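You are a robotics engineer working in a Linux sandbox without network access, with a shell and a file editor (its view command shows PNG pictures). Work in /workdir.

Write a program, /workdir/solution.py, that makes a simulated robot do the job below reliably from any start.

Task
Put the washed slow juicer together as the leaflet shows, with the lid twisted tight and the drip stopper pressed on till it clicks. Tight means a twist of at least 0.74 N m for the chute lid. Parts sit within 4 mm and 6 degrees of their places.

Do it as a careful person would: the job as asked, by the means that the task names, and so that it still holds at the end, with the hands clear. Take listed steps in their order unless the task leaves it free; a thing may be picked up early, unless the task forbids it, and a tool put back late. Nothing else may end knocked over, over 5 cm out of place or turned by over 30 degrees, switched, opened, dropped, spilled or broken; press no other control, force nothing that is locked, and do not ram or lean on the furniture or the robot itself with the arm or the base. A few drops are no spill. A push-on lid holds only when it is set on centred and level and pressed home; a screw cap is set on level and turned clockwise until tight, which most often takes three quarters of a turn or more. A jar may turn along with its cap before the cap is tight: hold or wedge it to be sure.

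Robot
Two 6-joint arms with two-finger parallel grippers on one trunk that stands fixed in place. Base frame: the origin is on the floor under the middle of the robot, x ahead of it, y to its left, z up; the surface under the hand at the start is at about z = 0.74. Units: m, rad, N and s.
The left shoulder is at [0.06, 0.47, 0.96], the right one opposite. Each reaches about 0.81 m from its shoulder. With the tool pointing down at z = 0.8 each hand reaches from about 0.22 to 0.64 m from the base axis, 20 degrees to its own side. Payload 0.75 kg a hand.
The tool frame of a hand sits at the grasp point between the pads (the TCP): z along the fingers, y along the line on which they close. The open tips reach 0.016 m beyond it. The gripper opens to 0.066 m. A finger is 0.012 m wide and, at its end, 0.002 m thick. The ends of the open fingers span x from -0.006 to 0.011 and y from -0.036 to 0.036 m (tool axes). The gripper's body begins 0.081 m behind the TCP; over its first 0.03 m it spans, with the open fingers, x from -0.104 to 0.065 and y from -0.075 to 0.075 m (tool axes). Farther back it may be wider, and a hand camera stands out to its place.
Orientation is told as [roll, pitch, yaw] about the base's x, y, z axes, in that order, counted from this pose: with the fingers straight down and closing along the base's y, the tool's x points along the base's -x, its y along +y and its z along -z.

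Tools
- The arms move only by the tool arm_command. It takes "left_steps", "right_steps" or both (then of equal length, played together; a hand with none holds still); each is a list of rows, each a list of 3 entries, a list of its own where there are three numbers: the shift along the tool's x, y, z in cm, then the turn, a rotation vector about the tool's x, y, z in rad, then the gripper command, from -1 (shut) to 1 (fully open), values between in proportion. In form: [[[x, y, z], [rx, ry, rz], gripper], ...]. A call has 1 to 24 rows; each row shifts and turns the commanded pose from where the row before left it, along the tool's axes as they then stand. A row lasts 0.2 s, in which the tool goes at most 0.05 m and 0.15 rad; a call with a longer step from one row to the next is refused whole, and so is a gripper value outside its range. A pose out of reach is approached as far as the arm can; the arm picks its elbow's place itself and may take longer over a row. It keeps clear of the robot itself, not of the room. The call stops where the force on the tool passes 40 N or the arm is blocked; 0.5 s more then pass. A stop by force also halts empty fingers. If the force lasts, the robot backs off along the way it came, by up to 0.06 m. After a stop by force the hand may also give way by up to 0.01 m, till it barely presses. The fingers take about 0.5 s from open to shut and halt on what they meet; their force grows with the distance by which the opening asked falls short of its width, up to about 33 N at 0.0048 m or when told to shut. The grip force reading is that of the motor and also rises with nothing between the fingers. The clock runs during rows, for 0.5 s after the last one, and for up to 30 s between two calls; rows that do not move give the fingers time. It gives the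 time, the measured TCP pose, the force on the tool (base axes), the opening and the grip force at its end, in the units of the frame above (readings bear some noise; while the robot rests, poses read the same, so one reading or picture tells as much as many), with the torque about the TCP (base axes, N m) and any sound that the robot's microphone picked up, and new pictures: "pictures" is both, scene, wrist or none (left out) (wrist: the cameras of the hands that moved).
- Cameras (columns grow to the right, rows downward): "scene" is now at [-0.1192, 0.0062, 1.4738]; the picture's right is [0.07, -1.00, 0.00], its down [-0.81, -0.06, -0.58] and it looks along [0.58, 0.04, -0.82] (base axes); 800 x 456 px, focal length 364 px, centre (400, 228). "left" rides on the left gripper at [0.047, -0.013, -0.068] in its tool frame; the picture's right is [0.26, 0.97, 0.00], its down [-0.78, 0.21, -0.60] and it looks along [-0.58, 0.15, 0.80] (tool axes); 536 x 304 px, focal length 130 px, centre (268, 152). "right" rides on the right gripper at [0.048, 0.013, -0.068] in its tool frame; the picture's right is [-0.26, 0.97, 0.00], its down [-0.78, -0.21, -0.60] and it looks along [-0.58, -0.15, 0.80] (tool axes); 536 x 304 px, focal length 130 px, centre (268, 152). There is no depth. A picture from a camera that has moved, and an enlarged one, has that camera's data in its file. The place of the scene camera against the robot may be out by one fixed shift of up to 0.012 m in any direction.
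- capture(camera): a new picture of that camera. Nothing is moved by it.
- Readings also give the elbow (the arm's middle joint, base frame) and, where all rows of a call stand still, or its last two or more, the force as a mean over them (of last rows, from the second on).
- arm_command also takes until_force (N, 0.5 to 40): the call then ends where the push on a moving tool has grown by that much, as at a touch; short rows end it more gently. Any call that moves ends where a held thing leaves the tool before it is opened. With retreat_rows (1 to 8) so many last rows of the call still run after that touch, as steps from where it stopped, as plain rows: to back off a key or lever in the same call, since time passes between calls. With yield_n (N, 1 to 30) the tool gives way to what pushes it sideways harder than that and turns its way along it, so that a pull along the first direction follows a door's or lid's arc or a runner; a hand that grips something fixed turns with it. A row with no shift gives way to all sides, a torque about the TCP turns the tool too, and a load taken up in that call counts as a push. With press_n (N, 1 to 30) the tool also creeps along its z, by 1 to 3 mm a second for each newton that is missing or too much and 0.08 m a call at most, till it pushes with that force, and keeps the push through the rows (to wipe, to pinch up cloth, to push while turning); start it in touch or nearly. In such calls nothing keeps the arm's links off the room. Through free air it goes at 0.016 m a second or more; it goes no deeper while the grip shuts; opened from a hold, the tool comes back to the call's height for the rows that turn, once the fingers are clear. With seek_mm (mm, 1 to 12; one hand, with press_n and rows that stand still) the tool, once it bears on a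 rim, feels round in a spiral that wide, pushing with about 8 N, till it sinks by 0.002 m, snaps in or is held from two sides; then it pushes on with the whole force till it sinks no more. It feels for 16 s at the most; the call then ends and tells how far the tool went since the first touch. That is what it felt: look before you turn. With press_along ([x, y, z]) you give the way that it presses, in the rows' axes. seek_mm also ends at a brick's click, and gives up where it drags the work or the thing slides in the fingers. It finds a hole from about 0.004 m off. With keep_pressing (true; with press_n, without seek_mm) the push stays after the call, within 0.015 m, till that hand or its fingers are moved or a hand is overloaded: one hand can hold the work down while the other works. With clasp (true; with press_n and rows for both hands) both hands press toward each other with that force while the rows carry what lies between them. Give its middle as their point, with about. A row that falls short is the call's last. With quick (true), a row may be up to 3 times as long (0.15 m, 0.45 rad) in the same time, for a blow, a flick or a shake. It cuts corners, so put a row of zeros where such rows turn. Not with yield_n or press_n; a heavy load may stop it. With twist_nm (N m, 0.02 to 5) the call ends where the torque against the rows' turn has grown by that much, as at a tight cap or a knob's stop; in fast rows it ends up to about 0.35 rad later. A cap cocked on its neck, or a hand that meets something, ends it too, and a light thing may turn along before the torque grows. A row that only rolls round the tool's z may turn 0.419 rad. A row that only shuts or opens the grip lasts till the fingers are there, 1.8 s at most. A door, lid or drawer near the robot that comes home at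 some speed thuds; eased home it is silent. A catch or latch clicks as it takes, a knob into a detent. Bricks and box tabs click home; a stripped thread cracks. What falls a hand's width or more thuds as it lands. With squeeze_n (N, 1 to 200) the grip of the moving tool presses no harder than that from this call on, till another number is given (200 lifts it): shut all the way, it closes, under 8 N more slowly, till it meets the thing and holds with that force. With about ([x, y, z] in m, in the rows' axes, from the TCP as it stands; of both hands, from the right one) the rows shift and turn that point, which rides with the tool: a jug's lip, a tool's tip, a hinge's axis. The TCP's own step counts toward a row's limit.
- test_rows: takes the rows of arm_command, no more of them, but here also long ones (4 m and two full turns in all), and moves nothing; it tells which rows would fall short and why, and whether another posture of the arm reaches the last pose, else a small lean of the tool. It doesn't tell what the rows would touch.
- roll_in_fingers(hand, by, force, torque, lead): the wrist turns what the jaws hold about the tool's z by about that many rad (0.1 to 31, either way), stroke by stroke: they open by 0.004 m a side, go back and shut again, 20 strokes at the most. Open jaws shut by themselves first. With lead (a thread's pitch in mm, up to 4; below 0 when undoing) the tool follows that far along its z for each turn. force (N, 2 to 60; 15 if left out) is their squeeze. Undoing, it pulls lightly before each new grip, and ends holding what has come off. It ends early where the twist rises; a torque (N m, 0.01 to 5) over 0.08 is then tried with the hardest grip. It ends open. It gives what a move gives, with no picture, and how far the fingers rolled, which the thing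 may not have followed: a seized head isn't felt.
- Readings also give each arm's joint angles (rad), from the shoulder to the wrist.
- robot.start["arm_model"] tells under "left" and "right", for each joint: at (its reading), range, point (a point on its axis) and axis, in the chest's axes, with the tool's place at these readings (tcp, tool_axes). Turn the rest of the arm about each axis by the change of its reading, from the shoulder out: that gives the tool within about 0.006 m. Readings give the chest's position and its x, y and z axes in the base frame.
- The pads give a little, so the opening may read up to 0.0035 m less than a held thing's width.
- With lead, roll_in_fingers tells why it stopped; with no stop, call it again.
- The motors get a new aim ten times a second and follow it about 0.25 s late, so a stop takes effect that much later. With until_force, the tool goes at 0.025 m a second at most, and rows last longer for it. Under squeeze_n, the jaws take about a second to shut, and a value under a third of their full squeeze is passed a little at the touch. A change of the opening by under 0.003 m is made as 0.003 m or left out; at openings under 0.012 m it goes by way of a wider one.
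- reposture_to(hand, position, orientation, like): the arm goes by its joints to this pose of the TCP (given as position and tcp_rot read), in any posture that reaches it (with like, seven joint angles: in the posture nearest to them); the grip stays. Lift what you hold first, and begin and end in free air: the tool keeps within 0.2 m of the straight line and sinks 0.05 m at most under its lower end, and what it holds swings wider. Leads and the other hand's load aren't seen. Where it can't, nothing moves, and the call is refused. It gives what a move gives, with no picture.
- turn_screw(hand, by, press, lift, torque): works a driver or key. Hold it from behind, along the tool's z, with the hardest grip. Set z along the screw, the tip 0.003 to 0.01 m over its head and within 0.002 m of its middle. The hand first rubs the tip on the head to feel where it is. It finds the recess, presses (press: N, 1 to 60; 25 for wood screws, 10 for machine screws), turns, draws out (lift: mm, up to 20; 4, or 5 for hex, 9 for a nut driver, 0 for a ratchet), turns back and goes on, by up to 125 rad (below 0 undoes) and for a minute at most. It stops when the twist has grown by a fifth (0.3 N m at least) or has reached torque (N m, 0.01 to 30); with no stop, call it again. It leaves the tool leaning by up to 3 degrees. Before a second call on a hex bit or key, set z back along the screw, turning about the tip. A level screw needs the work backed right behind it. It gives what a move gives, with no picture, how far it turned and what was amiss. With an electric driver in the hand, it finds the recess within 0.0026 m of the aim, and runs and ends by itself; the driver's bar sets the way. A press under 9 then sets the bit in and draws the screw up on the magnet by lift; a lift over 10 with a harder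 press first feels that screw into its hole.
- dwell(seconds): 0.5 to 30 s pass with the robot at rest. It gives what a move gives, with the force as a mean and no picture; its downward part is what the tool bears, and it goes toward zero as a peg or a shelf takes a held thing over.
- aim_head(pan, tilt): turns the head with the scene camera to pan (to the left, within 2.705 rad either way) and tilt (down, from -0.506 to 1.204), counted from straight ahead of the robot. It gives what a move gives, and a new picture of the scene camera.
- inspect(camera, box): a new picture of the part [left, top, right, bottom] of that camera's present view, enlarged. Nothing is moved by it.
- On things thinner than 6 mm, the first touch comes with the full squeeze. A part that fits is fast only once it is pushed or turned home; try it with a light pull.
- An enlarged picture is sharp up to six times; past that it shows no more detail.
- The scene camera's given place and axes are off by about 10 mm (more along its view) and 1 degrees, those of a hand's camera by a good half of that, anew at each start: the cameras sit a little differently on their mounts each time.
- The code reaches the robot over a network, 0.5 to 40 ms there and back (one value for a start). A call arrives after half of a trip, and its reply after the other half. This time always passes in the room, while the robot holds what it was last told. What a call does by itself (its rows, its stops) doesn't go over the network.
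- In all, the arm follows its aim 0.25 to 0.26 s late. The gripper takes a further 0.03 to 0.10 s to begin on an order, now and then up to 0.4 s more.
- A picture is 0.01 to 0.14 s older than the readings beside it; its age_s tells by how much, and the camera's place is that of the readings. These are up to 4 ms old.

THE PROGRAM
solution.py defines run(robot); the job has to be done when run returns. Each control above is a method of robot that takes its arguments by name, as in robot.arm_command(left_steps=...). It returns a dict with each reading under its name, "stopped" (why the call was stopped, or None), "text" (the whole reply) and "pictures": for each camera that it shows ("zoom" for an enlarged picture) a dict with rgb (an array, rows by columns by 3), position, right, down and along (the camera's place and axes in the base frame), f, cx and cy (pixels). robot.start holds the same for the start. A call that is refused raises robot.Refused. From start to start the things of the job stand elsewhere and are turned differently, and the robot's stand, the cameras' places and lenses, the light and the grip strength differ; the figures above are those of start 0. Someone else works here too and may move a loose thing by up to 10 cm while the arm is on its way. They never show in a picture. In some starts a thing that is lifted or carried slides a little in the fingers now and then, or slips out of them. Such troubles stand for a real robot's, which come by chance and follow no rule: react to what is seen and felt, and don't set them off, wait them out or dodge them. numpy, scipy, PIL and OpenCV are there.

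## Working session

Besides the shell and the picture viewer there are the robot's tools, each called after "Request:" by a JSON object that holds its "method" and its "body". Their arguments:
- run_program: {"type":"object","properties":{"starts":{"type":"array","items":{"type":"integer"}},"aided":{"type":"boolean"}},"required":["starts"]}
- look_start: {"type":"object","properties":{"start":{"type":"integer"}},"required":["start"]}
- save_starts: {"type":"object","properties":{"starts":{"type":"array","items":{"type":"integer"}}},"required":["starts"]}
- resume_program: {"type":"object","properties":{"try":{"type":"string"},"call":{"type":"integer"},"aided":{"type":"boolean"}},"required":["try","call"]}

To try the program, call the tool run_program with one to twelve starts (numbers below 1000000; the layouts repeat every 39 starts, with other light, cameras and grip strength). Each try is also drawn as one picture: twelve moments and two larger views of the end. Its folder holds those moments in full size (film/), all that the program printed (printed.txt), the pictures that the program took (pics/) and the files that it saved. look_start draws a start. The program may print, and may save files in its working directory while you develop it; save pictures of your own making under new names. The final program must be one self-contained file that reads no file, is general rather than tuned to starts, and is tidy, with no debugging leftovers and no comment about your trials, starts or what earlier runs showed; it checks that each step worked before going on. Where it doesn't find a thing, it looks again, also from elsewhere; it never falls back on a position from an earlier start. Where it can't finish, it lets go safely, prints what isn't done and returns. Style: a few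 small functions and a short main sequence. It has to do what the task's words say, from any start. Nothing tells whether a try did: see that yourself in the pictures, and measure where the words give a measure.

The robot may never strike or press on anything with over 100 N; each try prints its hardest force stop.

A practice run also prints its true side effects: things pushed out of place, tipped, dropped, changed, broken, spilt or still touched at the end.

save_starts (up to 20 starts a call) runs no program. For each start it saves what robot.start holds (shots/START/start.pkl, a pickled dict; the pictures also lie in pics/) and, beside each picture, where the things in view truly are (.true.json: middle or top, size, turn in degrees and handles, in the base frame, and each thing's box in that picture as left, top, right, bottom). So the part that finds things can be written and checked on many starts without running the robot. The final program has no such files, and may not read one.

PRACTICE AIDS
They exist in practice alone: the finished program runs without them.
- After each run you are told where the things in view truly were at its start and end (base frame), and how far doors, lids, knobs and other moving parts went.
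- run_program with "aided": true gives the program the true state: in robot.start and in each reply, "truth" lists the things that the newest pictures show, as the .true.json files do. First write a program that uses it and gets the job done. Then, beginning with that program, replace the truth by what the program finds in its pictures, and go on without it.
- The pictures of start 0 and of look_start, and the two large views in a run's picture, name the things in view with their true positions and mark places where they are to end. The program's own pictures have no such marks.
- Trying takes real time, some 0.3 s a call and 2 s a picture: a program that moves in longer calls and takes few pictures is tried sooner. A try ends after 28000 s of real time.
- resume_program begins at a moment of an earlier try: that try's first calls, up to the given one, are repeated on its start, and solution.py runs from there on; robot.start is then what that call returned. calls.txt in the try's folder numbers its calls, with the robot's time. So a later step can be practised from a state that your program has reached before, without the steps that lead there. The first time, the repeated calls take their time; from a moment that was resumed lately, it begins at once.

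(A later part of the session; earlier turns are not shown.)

```bash
cd /workdir; for s in 0 1 3 7 8 16; do echo "== $s"; grep -E "TROUBLE|found|head |heard|stopped|- find|- lose|turn_lid|tap_seal|cpu" runs/017_start$s/log.txt | grep -v STATE | cut -c1-190 | head -24; done
```

```text
== 0
5 8s found ['seal', 'stopper', 'lid', 'pusher', 'hopper', 'beaker', 'cage', 'sieve', 'base', 'basket', 'pot', 'auger', 'drum']
18 8s head [-0.5  7.3  9.5  0.4  0.1 -0.1]
113 137s TROUBLE in grasp Trouble the fingers missed the sieve
119 145s - lose sieve 0.0s
120 145s - find sieve True sieve 245.4 -287.4 z0.0 t0.0 y0 | true 249 -281 z0..26 t0 y91 0.5s
171 193s TROUBLE in set_down Trouble the sieve does not go down onto its seat
242 259s TROUBLE in set_down Trouble the sieve does not go down onto its seat
332 335s TROUBLE in set_down Trouble the sieve does not go down onto its seat
415 408s TROUBLE in set_down Trouble the sieve does not go down onto its seat
503 486s TROUBLE in set_down Trouble the sieve does not go down onto its seat
579 554s TROUBLE in set_down Trouble the sieve does not go down onto its seat
653 623s TROUBLE in set_down Trouble the sieve does not go down onto its seat
672 645s cpu 187
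== 1
5 8s found ['stopper', 'hopper', 'pusher', 'seal', 'lid', 'cage', 'base', 'auger', 'sieve', 'pot', 'basket', 'beaker', 'drum']
18 8s head [ 1.9  3.5 -3.8  0.8 -0.3  0.4]
249 285s    ! arm_command stopped in row 5 (left hand): the held thing left the tool; the commanded pose is now the measured one
249 285s TROUBLE in set_down Stopped the left arm was stopped: stopped in row 5 (left hand): the held thing left the tool; the commanded pose is now the measured one
251 285s - lose seal 0.0s
260 294s - find seal False False | true 486 -3 z126..136 t180 y-127 0.3s
260 294s - find seal False False | true 486 -3 z126..136 t180 y-127 2.8s
260 294s - find seal False False | true 486 -3 z126..136 t180 y-127 0.5s
264 302s - find seal False False | true 486 -3 z126..136 t180 y-127 0.4s
264 302s - find seal True seal 451.8 414.2 z14.8 t90.1 y-60 | true 486 -3 z126..136 t180 y-127 3.2s
266 309s TROUBLE in plan_part Trouble no grasp takes the seal to its place
269 309s TROUBLE in plan_part Trouble no grasp takes the seal to its place
272 309s TROUBLE in plan_part Trouble no grasp takes the seal to its place
275 309s TROUBLE in plan_part Trouble no grasp takes the seal to its place
278 309s TROUBLE in plan_part Trouble no grasp takes the seal to its place
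281 309s TROUBLE in plan_part Trouble no grasp takes the seal to its place
284 309s TROUBLE in plan_part Trouble no grasp takes the seal to its place
285 309s cpu 190
== 3
5 8s found ['hopper', 'pusher', 'seal', 'auger', 'base', 'cage', 'basket', 'sieve', 'lid', 'beaker', 'pot', 'drum']
17 8s head [ 0.8  3.4 -1.4  0.6 -0.1  0.2]
29 47s - find stopper False False | true 226 318 z0..18 t0 y-163 0.4s
56 77s - find stopper False False | true 226 318 z0..18 t0 y-163 0.3s
59 77s - find stopper False False | true 226 318 z0..18 t0 y-163 0.4s
104 126s - find stopper False False | true 226 318 z0..18 t0 y-163 0.6s
107 126s - find stopper False False | true 226 318 z0..18 t0 y-163 0.4s
140 167s - find stopper False False | true 226 318 z0..18 t0 y-163 0.5s
143 167s - find stopper False False | true 226 318 z0..18 t0 y-163 0.4s
182 212s - find stopper False False | true 226 318 z0..18 t0 y-163 0.3s
185 212s - find stopper False False | true 226 318 z0..18 t0 y-163 0.3s
193 235s    ! arm_command stopped in row 2 (left hand): the held thing left the tool; the commanded pose is now the measured one
193 235s TROUBLE in grasp Stopped the left arm was stopped: stopped in row 2 (left hand): the held thing left the tool; the commanded pose is now the measured one
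199 241s - find stopper False False | true 226 318 z0..18 t0 y-163 0.4s
237 290s - find stopper False False | true 226 318 z0..18 t0 y-163 0.3s
245 304s - lose seal 0.0s
245 304s - tap_seal  1.9s
249 309s - find stopper False False | true 226 318 z0..18 t0 y-163 0.3s
252 309s - find stopper False False | true 226 318 z0..18 t0 y-163 0.3s
256 314s - find stopper True stopper 226.8 323.2 z-0.0 t0.0 y-0 | true 226 318 z0..18 t0 y-163 0.1s
293 364s    ! arm_command heard: snap
473 578s - turn_lid False 0.1s
482 596s - turn_lid False 0.1s
489 607s    ! arm_command stopped in row 5 (left hand): the torque grew by the amount asked; the commanded pose is now the measured one
== 7
5 8s found ['stopper', 'hopper', 'pusher', 'auger', 'seal', 'lid', 'basket', 'cage', 'pot', 'sieve', 'beaker', 'base', 'drum']
18 8s head [ 1.6  1.3 10.6 -0.5 -0.2  0.3]
249 288s    ! arm_command stopped in row 1 (left hand): the held thing left the tool; the commanded pose is now the measured one
249 288s TROUBLE in grasp Stopped the left arm was stopped: stopped in row 1 (left hand): the held thing left the tool; the commanded pose is now the measured one
358 417s    ! arm_command heard: thud, thud, thud
364 424s TROUBLE in pick_up Trouble the stopper is not where it was
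374 441s TROUBLE in pick_up Trouble the stopper is not where it was
384 457s TROUBLE in pick_up Trouble the stopper is not where it was
394 473s TROUBLE in pick_up Trouble the stopper is not where it was
404 489s TROUBLE in pick_up Trouble the stopper is not where it was
414 506s TROUBLE in pick_up Trouble the stopper is not where it was
419 514s cpu 183
== 8
5 8s found ['stopper', 'pot', 'hopper', 'lid', 'basket', 'seal', 'base', 'cage', 'auger', 'sieve', 'pusher', 'drum', 'beaker']
18 8s head [-0.1  7.7  7.8  0.6  0.  -0. ]
34 52s TROUBLE in pick_up Trouble the pot is not where it was
40 60s - lose pot 0.0s
41 60s - find pot True pot 406.7 -204.6 z-0.0 t0.0 y0 | true 413 -199 z0..85 t0 y175 0.5s
226 259s TROUBLE in pick_up Trouble the seal is not seen in the fingers
228 259s - lose seal 0.0s
235 270s - find seal True seal 292.9 291.6 z-0.0 t0.0 y0 | true 298 296 z0..10 t0 y-129 0.3s
311 346s    ! arm_command stopped in row 2 (left hand): the held thing left the tool; the commanded pose is now the measured one
311 346s TROUBLE in grasp Stopped the left arm was stopped: stopped in row 2 (left hand): the held thing left the tool; the commanded pose is now the measured one
368 409s    ! arm_command heard: snap
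568 631s - turn_lid False 0.1s
577 646s    ! arm_command stopped in row 17 (left hand): the torque grew by the amount asked; the commanded pose is now the measured one
579 648s - turn_lid True 0.1s
586 659s    ! arm_command stopped in row 5 (left hand): the torque grew by the amount asked; the commanded pose is now the measured one
588 661s - turn_lid True 0.1s
667 755s cpu 241
== 16
5 7s found ['stopper', 'lid', 'hopper', 'pusher', 'seal', 'auger', 'sieve', 'pot', 'beaker', 'cage', 'basket', 'base', 'drum']
18 7s head [-4.7 15.8 25.6  0.6  0.8 -1. ]
79 111s TROUBLE in pick_up Trouble the beaker is not seen in the fingers
81 111s - lose beaker 0.0s
88 122s - find beaker True beaker 434.4 -287.3 z-0.0 t0.0 y-0 | true 436 -304 z0..85 t0 y87 1.3s
100 137s TROUBLE in pick_up Trouble the beaker is not seen in the fingers
102 137s - lose beaker 0.0s
108 146s - find beaker False False | true 471 -231 z-8..66 t90 y156 0.6s
109 146s - find beaker True beaker 466.1 -210.7 z29.4 t86.8 y69 | true 471 -231 z-8..66 t90 y156 6.2s
225 267s TROUBLE in set_down Trouble the sieve does not go down onto its seat
395 434s - lose seal 0.0s
401 441s - find seal False False | true 592 22 z140..170 t46 y161 0.3s
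401 441s - find seal False False | true 592 22 z140..170 t46 y161 2.0s
401 441s - find seal False False | true 592 22 z140..170 t46 y161 0.6s
405 448s - find seal False False | true 592 22 z140..170 t46 y161 0.4s
405 448s - find seal False False | true 592 22 z140..170 t46 y161 3.1s
410 457s - find seal False False | true 592 22 z140..170 t46 y161 0.4s
410 457s - find seal False False | true 592 22 z140..170 t46 y161 3.3s
415 468s - find seal False False | true 592 22 z140..170 t46 y161 0.5s
415 468s - find seal False False | true 592 22 z140..170 t46 y161 3.8s
420 481s - find seal False False | true 592 22 z140..170 t46 y161 0.5s
420 481s - find seal False False | true 592 22 z140..170 t46 y161 3.6s
425 494s - find seal False False | true 592 22 z140..170 t46 y161 0.3s
425 494s - find seal False False | true 592 22 z140..170 t46 y161 3.1s
```

```bash
cd /workdir && awk '$1>=100 && $1<=172' runs/017_start0/log.txt | grep -v -E "STATE" | cut -c1-200 | head -75
```

```text
100 118s   fit beak:0.85 base:0.81 pot:0.71 push:0.92 | hand [ 0.4  0.4  0.6 -0.   0.  -0. ] beaker [ 0.2 -0.2 -0.3  0.  -0.1 -0. ] 0.7s
100 118s       beaker 386.1 55.6 z12.3 t0.4 y-67 | true 391 62 z12..97 t0 y-179
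100 118s - set_down  9.8s
101 124s - clear_hands  0.3s
104 124s   fit base:0.87 | base [ 0.  0.  0. -0. -0.  0.] 0.4s
104 124s       base 462.4 1.2 z0.0 t0.0 y-78 | true 466 7 z0..182 t0 y-78
104 124s - take_stock beaker misfit [1.6 0.1 0.4] | true 391 62 z12..97 t0 y-179 | base base 462.4 1.2 z0.0 t0.0 y-78 true 466 7 z0..182 t0 y-78 1.6s
104 124s DONE beaker [1.6 0.1 0.4] | true 391 62 z12..97 t0 y-179
104 124s - clear_hands  0.0s
107 124s   fit base:0.87 | base [-0. -0.  0. -0. -0. -0.] 0.2s
107 124s       base 462.4 1.2 z0.0 t0.0 y-78 | true 466 7 z0..182 t0 y-78
107 124s - take_stock sieve misfit [292.1 -82.7   0. ] | true 295 -214 z0..26 t0 y96 | base base 462.4 1.2 z0.0 t0.0 y-78 true 466 7 z0..182 t0 y-78 1.6s
107 124s PLAN sieve right lean 22 flip 0 pinch 0 cost 4.9 drop 0 0.7s
107 124s - plan_part  0.8s
110 133s   fit siev:0.97 f:0.41 f:0.50 | hand [ 1.4  0.8 -2.3 -0.9  0.4 -2.2] sieve [-1.9 -2.6  0.1 -0.  -0.  -0. ] 0.3s
110 133s       sieve 289.0 -223.2 z0.1 t0.0 y-0 | true 288 -224 z0..26 t0 y96
111 135s   glide r x1 miss [-2.9 -0.1 -0. ] 0.6deg F [-3.4 -3.3  4. ] Mz 0.01 w66.0
112 136s   trim r x1 miss [-1.3 -0.6  0.2] 0.1deg F [ 1.1  2.6 -2. ] Mz -0.07 w66.0
113 137s TROUBLE in grasp Trouble the fingers missed the sieve
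116 141s   glide r x1 miss [-0.8 -0.9 -0.7] 0.4deg F [ 4.1  3.2 -3.9] Mz 0.01 w65.7
117 145s - clear_hands  0.2s
119 145s - lose sieve 0.0s
120 145s   fit siev:0.98 | sieve [-0.1  0.   0.  -0.  -0.   0. ] 0.1s
120 145s       sieve 245.4 -287.4 z0.0 t0.0 y0 | true 249 -281 z0..26 t0 y91
120 145s - find sieve True sieve 245.4 -287.4 z0.0 t0.0 y0 | true 249 -281 z0..26 t0 y91 0.5s
121 145s   fit base:0.86 | base [ 0. -0.  0.  0. -0. -0.] 0.2s
121 145s       base 462.4 1.2 z0.0 t0.0 y-78 | true 466 7 z0..182 t0 y-78
121 145s - take_stock sieve misfit [370.7 -82.7   0. ] | true 249 -281 z0..26 t0 y91 | base base 462.4 1.2 z0.0 t0.0 y-78 true 466 7 z0..182 t0 y-78 1.7s
121 145s PLAN sieve right lean 22 flip 0 pinch 0 cost 5.1 drop 0 0.6s
121 145s - plan_part  0.6s
124 153s   fit siev:0.98 f:0.97 f:0.82 | hand [-1.4 -0.1 -0.1  0.6 -0.1  0.4] sieve [-0.1  0.   0.1  0.  -0.   0. ] 0.3s
124 153s       sieve 245.3 -287.4 z0.1 t0.0 y0 | true 249 -281 z0..26 t0 y91
125 155s   glide r x1 miss [-0.9  0.8  0.4] 0.1deg F [-1.3 -2.5  3.7] Mz 0.01 w65.7
126 157s - grasp w56.8 g32.8 0.0s
127 158s   glide r x1 miss [-2.1 -0.6 -2. ] 0.7deg F [-1.4  0.  -5.4] Mz 0.02 w56.8
129 158s   fit siev:0.96 f:0.95 f:0.97 | hand [-0.3 -0.1 -0.5 -0.3 -0.   0.2] sieve [ 0.2  0.1 -0.1 -0.1 -0.4  0. ] 0.3s
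129 158s       sieve 247.6 -286.5 z42.6 t0.8 y-0 | true 251 -280 z42..69 t1 y92
129 158s - pick_up  1.6s
132 163s   fit beak:0.76 base:0.63 siev:0.93 f:0.75 | hand [-0.5 -0.2  1.2 -0.1 -0.2 -0.1] sieve [ 0.1 -0.2 -0.1 -0.  -0.   0. ] 0.7s
132 163s       sieve 386.9 52.5 z104.0 t1.5 y-90 | true 392 59 z102..130 t1 y2
132 163s - line_up sieve (32, 0, 5) misfit [ 3.6 21.2  1.5] 1.3s
133 166s   glide r x1 miss [-1.   1.   2.5] 0.3deg F [ 6.3 12.1 -0.8] Mz 0.1 w56.8
135 166s   fit beak:0.77 base:0.60 siev:0.90 f:0.75 | hand [ 0.2  0.  -0.2  0.1 -0.  -0.1] sieve [ 0.  -0.1  0.  -0.1  0.  -0. ] 0.8s
135 166s       sieve 386.7 54.4 z98.3 t0.3 y-91 | true 392 60 z97..124 t1 y1
135 166s - line_up sieve (18, 0, 2) misfit [ 1.5 15.6  0.3] 1.4s
136 168s   glide r x1 miss [-0.2  0.7  1.1] 0.2deg F [0.8 0.  2. ] Mz 0.07 w56.8
137 169s   glide r x1 miss [ 0.1 -2.9 -6.5] 0.8deg F [1.5 1.8 7.1] Mz 0.12 w56.8
141 172s   trim r x4 miss [-0.1 -3.8 -6.4] 1.2deg F [ 5.7 10.2  5.5] Mz 0.08 w56.8
143 172s   fit beak:0.38 base:0.65 siev:0.91 f:0.25 | hand [ 0.1 -0.1 -0.9 -0.   0.3 -0. ] sieve [-0.  0. -0.  0. -0. -0.] 0.9s
143 172s       sieve 385.9 59.3 z89.9 t1.0 y-91 | true 392 66 z88..115 t1 y1
144 174s   glide r x1 miss [0.8 0.1 4. ] 0.5deg F [-0.9  1.6 -4.9] Mz -0.06 w56.8
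146 174s   fit beak:0.55 base:0.60 siev:0.93 f:0.75 | hand [ 0.  -0.2  0.4 -0.  -0.  -0. ] sieve [ 0. -0.  0. -0. -0.  0.] 0.7s
146 174s       sieve 385.4 55.4 z96.4 t0.1 y-92 | true 391 62 z95..122 t0 y0
146 174s - line_up sieve (18, 0, 2) misfit [ 0.7 13.6  0.1] 1.2s
147 176s   glide r x1 miss [ 0.4  0.3 -0.7] 0.2deg F [0.3 1.1 1.7] Mz -0.08 w56.8
148 177s   glide r x1 miss [-0.4 -1.3 -7.1] 0.8deg F [-1.6 -1.9  7.2] Mz 0.02 w56.8
152 180s   trim r x4 miss [-0.4 -1.4 -7. ] 0.8deg F [-3.  -5.7  5.5] Mz 0.01 w56.8
154 180s   fit beak:0.35 base:0.65 siev:0.91 f:0.65 | hand [-0.5  0.4 -0.3 -0.   0.   0.2] sieve [-0.  0. -0.  0.  0. -0.] 1.0s
154 180s       sieve 386.5 57.7 z90.3 t0.8 y-91 | true 392 64 z88..115 t1 y1
155 183s   glide r x1 miss [0.3 0.7 2.5] 0.5deg F [ 2.7  4.9 -3.8] Mz -0.11 w56.8
157 183s   fit beak:0.44 base:0.59 siev:0.93 f:0.75 | hand [ 0.3 -0.7  0.   0.1  0.2 -0.2] sieve [ 0.  -0.1  0.  -0.   0.   0. ] 0.6s
157 183s       sieve 385.7 54.2 z98.1 t0.1 y-91 | true 391 61 z97..123 t0 y1
157 183s - line_up sieve (18, 0, 2) misfit [ 1.4 15.3  0.1] 1.1s
158 185s   glide r x1 miss [-0.3 -0.1 -2. ] 0.3deg F [ -5.5 -10.9   0.3] Mz 0.0 w56.8
159 186s   glide r x1 miss [-0.9 -1.9 -7.7] 1.0deg F [0.5 0.7 6.9] Mz -0.01 w56.8
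163 189s   trim r x4 miss [ 0.1 -1.5 -6.8] 0.5deg F [ -6.2 -11.7   5.6] Mz -0.01 w56.8
165 189s   fit beak:0.38 base:0.66 siev:0.93 f:0.70 | hand [-0.5  0.5 -0.3  0.1 -0.   0.1] sieve [-0.   0.1 -0.   0.1  0.  -0. ] 0.7s
165 189s       sieve 386.1 57.8 z90.0 t0.6 y-91 | true 392 64 z88..115 t1 y1
166 191s   glide r x1 miss [0.9 0.3 4.8] 0.7deg F [ 0.2  2.  -4.4] Mz -0.06 w56.8
168 191s   fit beak:0.47 base:0.60 siev:0.91 f:0.70 | hand [ 0.3 -0.7  0.2  0.2  0.1 -0.3] sieve [ 0. -0.  0. -0. -0.  0.] 0.9s
168 191s       sieve 385.0 54.4 z95.7 t0.8 y-91 | true 390 62 z95..121 t0 y1
169 193s   trim r x1 miss [-0.4 -1.2 -0.3] 0.3deg F [ 7.5 12.8 -3.4] Mz -0.13 w56.8
171 193s   fit beak:0.46 base:0.58 siev:0.92 f:0.75 | hand [ 0.3  0.2  0.2 -0.   0.  -0.1] sieve [ 0. -0. -0. -0. -0.  0.] 1.0s
171 193s       sieve 386.0 56.9 z100.8 t0.3 y-91 | true 392 64 z99..126 t1 y1
171 193s - line_up sieve (18, 0, 2) misfit [ 1.3 18.   0.3] 3.2s
```

```bash
cd /workdir && show(){ awk -v a=$2 -v b=$3 '$1>=a && $1<=b' runs/017_start$1/log.txt | grep -v -E "STATE|base [0-9]" | cut -c1-170; }; echo == 16; show 16 68 102; echo == 1; show 1 218 251
```

```text
== 16
68 96s   fit base:0.93 | base [-0. -0.  0.  0. -0. -0.] 0.3s
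68 96s PLAN beaker right lean 52 flip 0 pinch 0 cost 6.2 drop 0 0.6s
68 96s - plan_part  0.7s
71 104s   fit lid:0.93 hopp:0.62 push:0.84 siev:0.96 beak:0.59 f:1.00 | hand [-1.9  0.1  2.4  0.2 -0.3 -0.4] beaker [-0.1  0.   0.   0.  -0.  -0. ] 0.8s
71 104s       beaker 430.9 -244.0 z0.0 t0.0 y-0 | true 433 -261 z0..85 t0 y-104
72 106s   glide r x1 miss [0.5 0.1 2.2] 0.3deg F [ 6.8  7.4 -5.5] Mz -0.07 w65.9
74 106s   fit lid:0.93 hopp:0.59 push:0.85 siev:0.97 beak:0.61 f:0.79 | hand [-0.4  0.1 -0.1 -0.   0.   0.1] beaker [-0.1  0.1  0.1  0.   0.   0. ] 0.7s
74 106s       beaker 430.8 -243.9 z0.2 t0.0 y-0 | true 433 -261 z0..85 t0 y-104
75 109s   glide r x1 miss [-0.5  0.5  1. ] 0.3deg F [0.8 2.1 2. ] Mz -0.09 w65.9
76 110s - grasp w56.3 g32.7 0.0s
77 111s   glide r x1 miss [-0.3 -0.6  2.3] 0.3deg F [-0.5  0.1 -5.6] Mz 0.09 w56.3
79 111s   fit lid:0.90 hopp:0.59 push:0.82 beak:0.48 siev:0.91 f:0.76 | hand [-0.4  0.1  0.   0.1  0.2  0.1] beaker [-0.7 -1.   0.7  0.2  0.2  0. ] 0.7s
79 111s       beaker 430.6 -244.8 z38.9 t0.5 y-0 | true 433 -261 z37..123 t1 y-105
79 111s   fit lid:0.90 hopp:0.59 push:0.82 beak:0.50 siev:0.91 f:0.76 | hand [-0.4  0.1  0.   0.1  0.2  0.1] beaker [-0.7 -1.   0.7  0.3  0.2 -0. ] 0.8s
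79 111s       beaker 430.6 -244.8 z38.9 t0.5 y-0 | true 433 -261 z37..123 t1 y-105
79 111s TROUBLE in pick_up Trouble the beaker is not seen in the fingers
81 111s   fit lid:0.85 hopp:0.62 push:0.83 beak:0.48 siev:0.95 f:0.73 | hand [-0.8  0.4 -0.6  0.   0.2  0.1] beaker [-0.7 -1.1  0.7  0.1  0.2 -0. ] 0.8s
81 111s       beaker 430.9 -244.3 z39.5 t0.3 y-0 | true 433 -261 z38..124 t0 y-105
81 111s - lose beaker 0.0s
84 118s   glide r x1 miss [0.2 0.5 0. ] 0.3deg F [-5.7 -9.5  2. ] Mz 0.08 w65.9
85 122s - clear_hands  1.7s
88 122s   fit beak:0.79 | beaker [-0.1  0.1 -0.  -0.   0.  -0. ] 0.2s
88 122s       beaker 434.4 -287.3 z-0.0 t0.0 y-0 | true 436 -304 z0..85 t0 y87
88 122s - find beaker True beaker 434.4 -287.3 z-0.0 t0.0 y-0 | true 436 -304 z0..85 t0 y87 1.3s
89 122s   fit base:0.93 | base [ 0. -0.  0.  0. -0.  0.] 0.3s
89 122s PLAN beaker right lean 52 flip 0 pinch 0 cost 6.2 drop 0 0.5s
89 122s - plan_part  0.6s
92 129s   fit lid:0.65 hopp:0.66 push:0.89 beak:0.66 f:1.00 | hand [-1.2  0.4  0.8  0.  -0.2 -0.1] beaker [-0.1  0.1  0.2 -0.   0.  -0. ] 0.5s
92 129s       beaker 434.3 -287.3 z0.2 t0.0 y-0 | true 436 -304 z0..85 t0 y87
93 132s   glide r x1 miss [0.3 1.1 3.2] 0.6deg F [2.2 2.2 1. ] Mz -0.06 w65.9
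96 134s   trim r x3 miss [-0.6  0.2  0.6] 0.3deg F [ 3.6  3.4 -5. ] Mz -0.04 w65.9
97 136s - grasp w55.7 g33.6 0.0s
98 137s   glide r x1 miss [-1.3 -0.5  2.5] 0.3deg F [ 0.3 -0.1 -5. ] Mz 0.04 w55.7
100 137s   fit hopp:0.81 push:0.83 beak:0.55 f:1.00 | hand [-0.8  0.3 -0.1  0.   0.4  0.2] beaker [ 0.4  0.3  0.9 -0.6 -0.3  0. ] 0.4s
100 137s       beaker 436.3 -286.2 z39.2 t0.5 y0 | true 438 -303 z38..123 t0 y87
100 137s   fit hopp:0.81 push:0.83 beak:0.55 f:1.00 | hand [-0.8  0.3 -0.1  0.   0.4  0.2] beaker [ 0.4  0.3  0.9 -0.6 -0.3 -0. ] 0.5s
100 137s       beaker 436.3 -286.2 z39.2 t0.5 y0 | true 438 -303 z38..123 t0 y87
100 137s TROUBLE in pick_up Trouble the beaker is not seen in the fingers
102 137s   fit hopp:0.80 push:0.85 beak:0.55 f:1.00 | hand [-1.2  0.5 -0.7 -0.1  0.4  0.2] beaker [ 0.4  0.4  0.2 -0.4 -0.1 -0. ] 0.4s
102 137s       beaker 436.6 -286.1 z39.2 t0.4 y0 | true 439 -303 z38..124 t0 y87
102 137s - lose beaker 0.0s
== 1
219 244s   fit base:0.68 pot:0.92 drum:0.71 siev:0.96 beak:0.60 f:0.79 f:1.00 | hand [-0.1 -0.1 -0.1  0.  -0.1  0.1] drum [ 0.1  0.   0.   0.  -0.1 -0. ] 0.8s
219 244s       drum 482.4 -16.6 z124.4 t0.2 y-90 | true 496 -30 z122..203 t0 y-91
222 248s   glide l x1 miss [-2.7 -0.3 -5.4] 0.5deg F [ 0.8 -0.5 -5.2] Mz 0.0 w11.9
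224 248s   fit base:0.70 pot:0.90 drum:0.81 siev:0.97 beak:0.55 f:0.77 f:1.00 | hand [ 0.3  0.2  0.  -0.  -0.1  0. ] drum [ 0.4  1.5 -2.6 -0.2  0.2  0. ] 0.6s
224 248s       drum 484.0 -17.1 z121.9 t0.1 y-90 | true 498 -31 z120..200 t0 y-91
224 248s - set_down  10.3s
225 254s - clear_hands  0.2s
228 254s   fit base:0.68 | base [ 0. -0.  0. -0.  0. -0.] 0.2s
228 254s DONE drum [1.1 0.6 0.1] | true 498 -31 z120..200 t0 y-91
228 254s - clear_hands  0.0s
231 254s   fit base:0.70 drum:0.78 | base [-0.  0. -0. -0. -0.  0.] drum [-0.   0.1 -0.1 -0.   0.1  0.1] 0.3s
231 254s       drum 484.2 -17.1 z121.7 t0.1 y-90 | true 498 -31 z120..200 t0 y-91
231 254s PLAN seal left lean 28 flip 0 pinch 0 cost 15.5 drop 36 4.2s
231 254s - plan_part  4.3s
234 265s   fit seal:0.89 bask:0.92 | hand [-1.2  1.1  0.3 -0.3 -0.1  0.2] seal [-0.  -0.1 -0.1  0.  -0.  -0. ] 0.3s
234 265s       seal 274.7 255.5 z-0.1 t0.0 y-0 | true 292 245 z0..10 t0 y-19
235 268s   glide l x1 miss [-1.4  0.  -0.4] 0.4deg F [ 0.9 -1.4  3. ] Mz 0.01 w49.9
237 269s   trim l x2 miss [ 0.4 -0.6 -0.7] 0.6deg F [-1.2  2.3 -0.4] Mz 0.0 w49.9
238 270s - grasp w27.6 g2.4 0.0s
239 272s   glide l x1 miss [ 0.3  0.6 -0.1] 0.3deg F [-0.2 -0.3 -5.5] Mz 0.01 w27.6
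241 272s   fit seal:0.87 bask:0.91 | hand [ 0.   0.2  0.1 -0.1  0.   0. ] seal [-0.2  2.  -0.9  1.1 -0.4 -0. ] 0.2s
241 272s       seal 273.9 256.9 z38.9 t1.2 y0 | true 292 245 z41..51 t1 y-19
241 272s - pick_up  1.4s
245 279s   fit seal:0.79 base:0.64 drum:0.77 siev:0.70 f:0.93 | hand [ 0.2  0.8 -0.3  0.   0.1  0.1] seal [-0.1 -0.  -0.1  0.2 -0.1 -0. ] 0.6s
245 279s       seal 480.9 4.4 z206.0 t0.5 y-139 | true 492 -9 z207..218 t2 y-158
245 279s - line_up seal (88, 25, 6) misfit [23.4 80.5  0.5] 1.1s
246 282s   glide l x1 miss [-0.7  1.3 -5.8] 0.7deg F [ 1.6 -0.4  1.9] Mz -0.06 w27.6
248 282s   fit seal:0.78 base:0.60 drum:0.76 siev:0.96 f:0.98 | hand [ 0.2 -0.1 -0.2 -0.   0.  -0. ] seal [-0.   0.2 -0.1  0.  -0.  -0. ] 0.6s
248 282s       seal 491.2 -11.3 z187.3 t0.6 y-138 | true 503 -25 z188..199 t1 y-158
248 282s - line_up seal (56, 6, 4) misfit [ 4.5 61.8  0.6] 1.1s
249 285s    ! arm_command stopped in row 5 (left hand): the held thing left the tool; the commanded pose is now the measured one
249 285s   glide l x1 miss [-0.3  0.9 -5. ] 0.4deg F [ 0.1 -1.5 -0.9] Mz 0.02 w26.9
249 285s TROUBLE in set_down Stopped the left arm was stopped: stopped in row 5 (left hand): the held thing left the tool; the commanded pose is now the measured one
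251 285s   fit seal:0.24 base:0.59 drum:0.72 f:1.00 | hand [ 0.4 -0.2 -0.1 -0.   0.   0.1] seal [-0.7  1.4  4.6  0.1 -4.5 -0. ] 0.5s
251 285s       seal 495.8 -15.8 z171.3 t4.7 y-138 | true 486 -3 z126..136 t180 y-127
251 285s - lose seal 0.0s
```

```bash
cd /workdir && for s in 1 3 7 8 16; do echo == $s; awk '/PLAN (seal|stopper)/{p=1} /PLAN cage/{p=0} p' runs/017_start$s/log.txt | grep -E "PLAN|grasp|left the|line_up|DONE|heard|pick_up|set_down|^[0-9]+ [0-9]+s       (seal|stopper).*z([3-9][0-9]|1[0-9][0-9])\." | cut -c1-120 | sed 's/ arm_command//; s/; the commanded pose.*//; s/  */ /g' | head -34; done
```

```text
== 1
231 254s PLAN seal left lean 28 flip 0 pinch 0 cost 15.5 drop 36 4.2s
238 270s - grasp w27.6 g2.4 0.0s
241 272s seal 273.9 256.9 z38.9 t1.2 y0 | true 292 245 z41..51 t1 y-19
241 272s - pick_up 1.4s
245 279s - line_up seal (88, 25, 6) misfit [23.4 80.5 0.5] 1.1s
248 282s seal 491.2 -11.3 z187.3 t0.6 y-138 | true 503 -25 z188..199 t1 y-158
248 282s - line_up seal (56, 6, 4) misfit [ 4.5 61.8 0.6] 1.1s
249 285s ! stopped in row 5 (left hand): the held thing left the tool
249 285s TROUBLE in set_down Stopped the left arm was stopped: stopped in row 5 (left hand): the held thing left the too
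251 285s seal 495.8 -15.8 z171.3 t4.7 y-138 | true 486 -3 z126..136 t180 y-127
258 294s seal 494.6 -15.7 z126.8 t0.3 y-90 | true 486 -3 z126..136 t180 y-127
259 294s seal 494.5 -10.1 z158.4 t10.1 y-138 | true 486 -3 z126..136 t180 y-127
260 294s seal 495.7 -17.7 z152.2 t16.5 y-114 | true 486 -3 z126..136 t180 y-127
266 309s PLAN seal None 4.3s
266 309s PLAN seal None 1.0s
266 309s PLAN seal None 0.1s
266 309s PLAN seal None 0.9s
266 309s PLAN seal None 1.1s
266 309s PLAN seal None 0.9s
266 309s PLAN seal None 0.6s
266 309s PLAN seal None 0.1s
266 309s PLAN seal None 0.3s
266 309s PLAN seal None 0.5s
266 309s PLAN seal None 0.8s
266 309s TROUBLE in plan_part Trouble no grasp takes the seal to its place
269 309s PLAN seal None 4.4s
269 309s PLAN seal None 1.0s
269 309s PLAN seal None 0.1s
269 309s PLAN seal None 0.9s
269 309s PLAN seal None 1.1s
269 309s PLAN seal None 0.9s
269 309s PLAN seal None 0.6s
269 309s PLAN seal None 0.1s
269 309s PLAN seal None 0.3s
== 3
186 212s PLAN seal left lean 14 flip 0 pinch 0 cost 10.2 drop 23 11.5s
193 235s ! stopped in row 2 (left hand): the held thing left the tool
193 235s TROUBLE in grasp Stopped the left arm was stopped: stopped in row 2 (left hand): the held thing left the tool; 
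200 241s PLAN seal left lean 14 flip 0 pinch 0 cost 10.2 drop 23 10.1s
207 261s - grasp w27.4 g0.8 0.0s
210 263s seal 295.7 338.2 z40.8 t1.4 y1 | true 294 334 z42..52 t1 y21
210 263s - pick_up 1.3s
213 268s - line_up seal (88, 25, 6) misfit [28.8 77.1 1.9] 1.1s
216 271s seal 490.4 44.2 z184.2 t0.3 y-94 | true 488 41 z185..196 t1 y-73
216 271s - line_up seal (56, 6, 4) misfit [ 4.3 58.7 0.3] 1.1s
219 273s seal 492.9 40.7 z162.8 t0.2 y-94 | true 491 37 z163..174 t1 y-73
219 273s - line_up seal (36, 0, 0.8) misfit [ 0.6 37.3 0.2] 1.0s
227 279s seal 492.0 40.2 z151.9 t4.5 y-94 | true 491 37 z150..164 t4 y-71
232 284s seal 491.8 40.7 z128.0 t4.4 y-94 | true 492 36 z143..164 t19 y-71
234 284s seal 493.3 39.6 z148.3 t19.3 y-93 | true 492 36 z143..164 t19 y-71
234 284s - set_down 6.4s
241 297s seal 493.2 39.6 z148.3 t19.4 y-93 | true 492 36 z143..164 t19 y-71
249 309s seal 492.5 39.9 z126.0 t0.4 y-94 | true 491 36 z126..136 t0 y-68
250 309s DONE seal [0.5 0.5 0.4] | true 491 36 z126..136 t0 y-68
258 318s PLAN stopper left lean 10 flip 0 pinch 0 cost 3.3 drop 0 1.2s
265 331s - grasp w20.3 g4.3 0.0s
268 332s stopper 231.1 320.8 z42.7 t2.1 y-0 | true 229 317 z43..62 t1 y-163
268 332s - pick_up 1.0s
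271 337s stopper 420.4 106.1 z169.1 t1.3 y99 | true 419 103 z169..189 t4 y-65
271 337s - line_up stopper (28, 0, 4) misfit [ 3.6 22.7 1.3] 1.1s
274 339s stopper 422.8 103.6 z156.4 t1.1 y99 | true 422 100 z156..176 t3 y-64
274 339s - line_up stopper (11.5, 0, 1) misfit [ 0.2 10. 1.1] 1.1s
278 342s stopper 422.8 104.0 z147.2 t1.0 y99 | true 422 101 z147..166 t3 y-64
283 346s stopper 422.1 104.5 z147.2 t1.3 y99 | true 422 101 z147..165 t0 y-60
283 346s - set_down 4.5s
290 356s stopper 421.9 104.5 z147.5 t1.6 y99 | true 422 101 z147..165 t0 y-60
293 364s ! heard: snap
298 370s DONE stopper [1.6 1.6 1.6] | true 421 101 z146..164 t0 y-60
== 7
240 266s PLAN seal left lean 16 flip 0 pinch 0 cost 11.1 drop 26 9.5s
249 288s ! stopped in row 1 (left hand): the held thing left the tool
249 288s TROUBLE in grasp Stopped the left arm was stopped: stopped in row 1 (left hand): the held thing left the tool; 
256 295s PLAN seal left lean 16 flip 0 pinch 0 cost 11.1 drop 26 8.6s
262 313s - grasp w25.9 g3.9 0.0s
265 315s seal 339.6 182.0 z40.1 t2.0 y0 | true 334 215 z42..52 t0 y78
265 315s - pick_up 1.1s
268 319s - line_up seal (88, 25, 6) misfit [26.5 88.9 0.3] 0.9s
271 321s seal 475.4 -23.9 z179.2 t0.3 y-59 | true 474 13 z180..191 t2 y18
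271 321s - line_up seal (56, 6, 4) misfit [ 7. 53.7 0.3] 0.8s
274 324s seal 477.1 -23.7 z157.0 t0.7 y-59 | true 476 13 z157..169 t3 y19
281 328s seal 481.8 -25.2 z160.0 t0.4 y-58 | true 480 12 z160..172 t2 y20
287 332s seal 482.4 -25.0 z165.2 t0.2 y-58 | true 481 12 z165..177 t3 y20
293 336s seal 482.0 -25.2 z163.1 t0.6 y-58 | true 481 11 z163..175 t3 y20
293 336s - line_up seal (36, 0, 0.8) misfit [ 0.5 37.6 0.6] 3.6s
298 340s seal 481.9 -24.7 z151.5 t6.4 y-59 | true 481 12 z149..165 t8 y22
303 344s seal 482.8 -24.1 z126.1 t3.8 y-59 | true 483 12 z126..136 t0 y22
303 344s - set_down 7.6s
307 350s DONE seal [1. 0.6 3.8] | true 483 12 z126..136 t0 y22
310 350s PLAN stopper left lean 10 flip 0 pinch 0 cost 2.8 drop 0 1.2s
318 364s - grasp w20.6 g5.6 0.0s
321 366s stopper 397.8 483.2 z38.7 t1.9 y0 | true 386 519 z42..60 t1 y28
321 366s - pick_up 1.7s
324 370s stopper 428.0 52.8 z165.6 t2.1 y25 | true 425 88 z166..186 t3 y53
324 370s - line_up stopper (28, 0, 4) misfit [ 1.6 19. 2.1] 1.6s
327 373s stopper 427.2 54.5 z154.6 t0.5 y26 | true 425 90 z156..175 t2 y54
333 377s stopper 430.3 52.9 z157.1 t1.6 y26 | true 428 88 z158..177 t1 y54
333 377s - line_up stopper (11.5, 0, 1) misfit [ 0.9 10.5 1.6] 2.4s
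337 381s stopper 429.2 53.3 z146.8 t0.5 y26 | true 427 88 z147..166 t3 y53
342 385s stopper 428.9 53.7 z147.0 t1.0 y26 | true 427 89 z147..165 t0 y50
342 385s - set_down 6.9s
349 396s stopper 428.9 53.8 z146.8 t1.7 y26 | true 427 89 z147..165 t0 y50
358 417s ! heard: thud, thud, thud
361 417s PLAN stopper left lean 10 flip 0 pinch 0 cost 3.1 drop 0 1.7s
== 8
212 236s PLAN seal left lean 22 flip 0 pinch 0 cost 12.7 drop 31 7.2s
223 258s - grasp w25.5 g3.3 0.0s
226 259s seal 294.4 289.9 z41.3 t1.0 y0 | true 298 296 z0..10 t0 y-129
226 259s seal 294.3 289.4 z41.2 t2.9 y0 | true 298 296 z0..10 t0 y-129
226 259s TROUBLE in pick_up Trouble the seal is not seen in the fingers
228 259s seal 294.4 289.4 z41.3 t2.4 y0 | true 298 296 z0..10 t0 y-129
236 270s PLAN seal left lean 22 flip 0 pinch 0 cost 12.7 drop 31 6.9s
245 289s - grasp w27.0 g1.7 0.0s
248 290s seal 295.9 290.1 z39.3 t1.2 y1 | true 300 295 z40..50 t0 y-130
248 290s - pick_up 1.8s
254 297s - line_up seal (88, 25, 6) misfit [24.4 82.5 0.4] 2.2s
257 300s seal 506.1 21.0 z183.2 t0.3 y66 | true 511 27 z183..194 t1 y-65
257 300s - line_up seal (56, 6, 4) misfit [ 7.2 57.7 0.3] 1.0s
260 302s seal 511.6 17.8 z159.7 t0.2 y66 | true 516 24 z160..171 t1 y-65
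266 306s seal 512.6 16.2 z160.7 t0.3 y65 | true 517 23 z161..172 t1 y-65
272 310s seal 511.0 16.1 z159.7 t0.5 y65 | true 516 23 z160..171 t1 y-65
278 314s seal 512.8 15.8 z160.1 t0.5 y65 | true 518 22 z161..171 t1 y-65
284 318s seal 512.8 15.9 z160.3 t0.6 y65 | true 518 22 z161..171 t1 y-65
288 322s - line_up seal (36, 0, 0.8) misfit [ 1. 36.3 0.6] 4.9s
292 323s seal 512.1 16.7 z156.6 t0.1 y65 | true 517 23 z157..168 t1 y-65
297 327s seal 513.1 16.3 z125.6 t0.2 y65 | true 519 22 z126..136 t0 y-63
297 327s - set_down 10.4s
301 333s DONE seal [1.3 0.1 0.2] | true 519 22 z126..136 t0 y-63
304 333s PLAN stopper left lean 10 flip 0 pinch 0 cost 2.4 drop 0 0.8s
311 346s ! stopped in row 2 (left hand): the held thing left the tool
311 346s TROUBLE in grasp Stopped the left arm was stopped: stopped in row 2 (left hand): the held thing left the tool; 
318 353s PLAN stopper left lean 10 flip 0 pinch 0 cost 2.4 drop 0 0.7s
324 363s - grasp w20.1 g7.2 0.0s
327 365s stopper 257.0 116.1 z37.8 t0.3 y0 | true 261 121 z39..58 t1 y-48
327 365s - pick_up 1.0s
330 368s stopper 442.8 76.8 z170.9 t0.4 y42 | true 447 83 z172..191 t0 y-5
330 368s - line_up stopper (28, 0, 4) misfit [ 3.4 24.7 0.4] 1.1s
333 371s stopper 437.7 78.3 z154.5 t1.6 y42 | true 443 85 z156..174 t1 y-6
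339 375s stopper 438.7 76.5 z155.4 t1.5 y42 | true 444 83 z157..175 t0 y-6
== 16
361 397s PLAN seal left lean 38 flip 0 pinch 0 cost 17.0 drop 44 3.1s
370 414s - grasp w25.6 g3.6 0.0s
373 415s seal 396.3 -29.3 z34.2 t0.9 y0 | true 398 -44 z34..45 t1 y179
373 415s - pick_up 1.4s
376 420s - line_up seal (88, 25, 6) misfit [26.6 77.7 1.7] 1.1s
379 423s seal 585.6 44.5 z186.4 t0.5 y-13 | true 590 26 z187..198 t1 y166
379 423s - line_up seal (56, 6, 4) misfit [ 5.1 60.9 0.5] 1.3s
382 425s seal 589.5 40.2 z172.8 t0.3 y-13 | true 594 22 z174..185 t1 y166
388 429s seal 588.9 40.2 z167.8 t0.1 y-13 | true 593 22 z169..179 t1 y166
388 429s - line_up seal (np.float64(43.76667544880794), 0, 0.8) misfit [ 0.2 42.3 0.1] 2.1s
393 434s seal 588.3 39.4 z122.5 t0.2 y-13 | true 592 22 z140..170 t46 y161
395 434s seal 585.6 41.5 z150.6 t12.2 y-13 | true 592 22 z140..170 t46 y161
395 434s seal 585.9 41.3 z149.4 t2.2 y-13 | true 592 22 z140..170 t46 y161
395 434s - set_down 7.6s
399 441s seal 589.5 41.1 z127.5 t0.3 y-84 | true 592 22 z140..170 t46 y161
400 441s seal 587.1 41.4 z148.7 t8.0 y-13 | true 592 22 z140..170 t46 y161
401 441s seal 588.5 41.5 z147.5 t6.7 y-49 | true 592 22 z140..170 t46 y161
446 529s seal 590.2 42.7 z129.6 t0.6 y-84 | true 592 22 z140..170 t46 y161
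447 529s seal 587.0 41.4 z148.8 t9.5 y-13 | true 592 22 z140..170 t46 y161
```

```bash
cd /workdir; ls; wc -l src/*; ls runs | tail -20; cat dev/build.py
```

```text
dev
pics
runs
shots
solution.py
src
start0
view
   20 src/_head.py
   96 src/a_geom.py
  145 src/b_shape.py
  163 src/c_vision.py
   66 src/d_parts.py
  184 src/e_arm.py
  218 src/f_plan.py
   90 src/g_find.py
  145 src/h_eyes.py
  170 src/i_work.py
   72 src/j_force.py
  112 src/k_main.py
 1481 total
012_start13
013_start4
014_start4
015_start0
016_start0
016_start1
016_start2
016_start3
016_start4
016_start5
016_start6
016_start7
016_start8
016_start9
017_start0
017_start1
017_start16
017_start3
017_start7
017_start8
import sys,glob
# build.py [main-file [resume-state [parts,...]]]
a=sys.argv[1:]
s='\n\n'.join(open(f).read().rstrip('\n')+'\n' for f in sorted(glob.glob('/workdir/src/*.py')))
if a:
    s+='\n\n'+open('/workdir/dev/hooks.py').read()+'\nRESUME=%r\nTODO=%r\n'%(a[1] if len(a)>1 and a[1]!='-' else None,a[2].split(',') if len(a)>2 else None)+open('/workdir/dev/%s.py'%a[0]).read()
open('/workdir/solution.py','w').write(s); compile(s,'s','exec')
```

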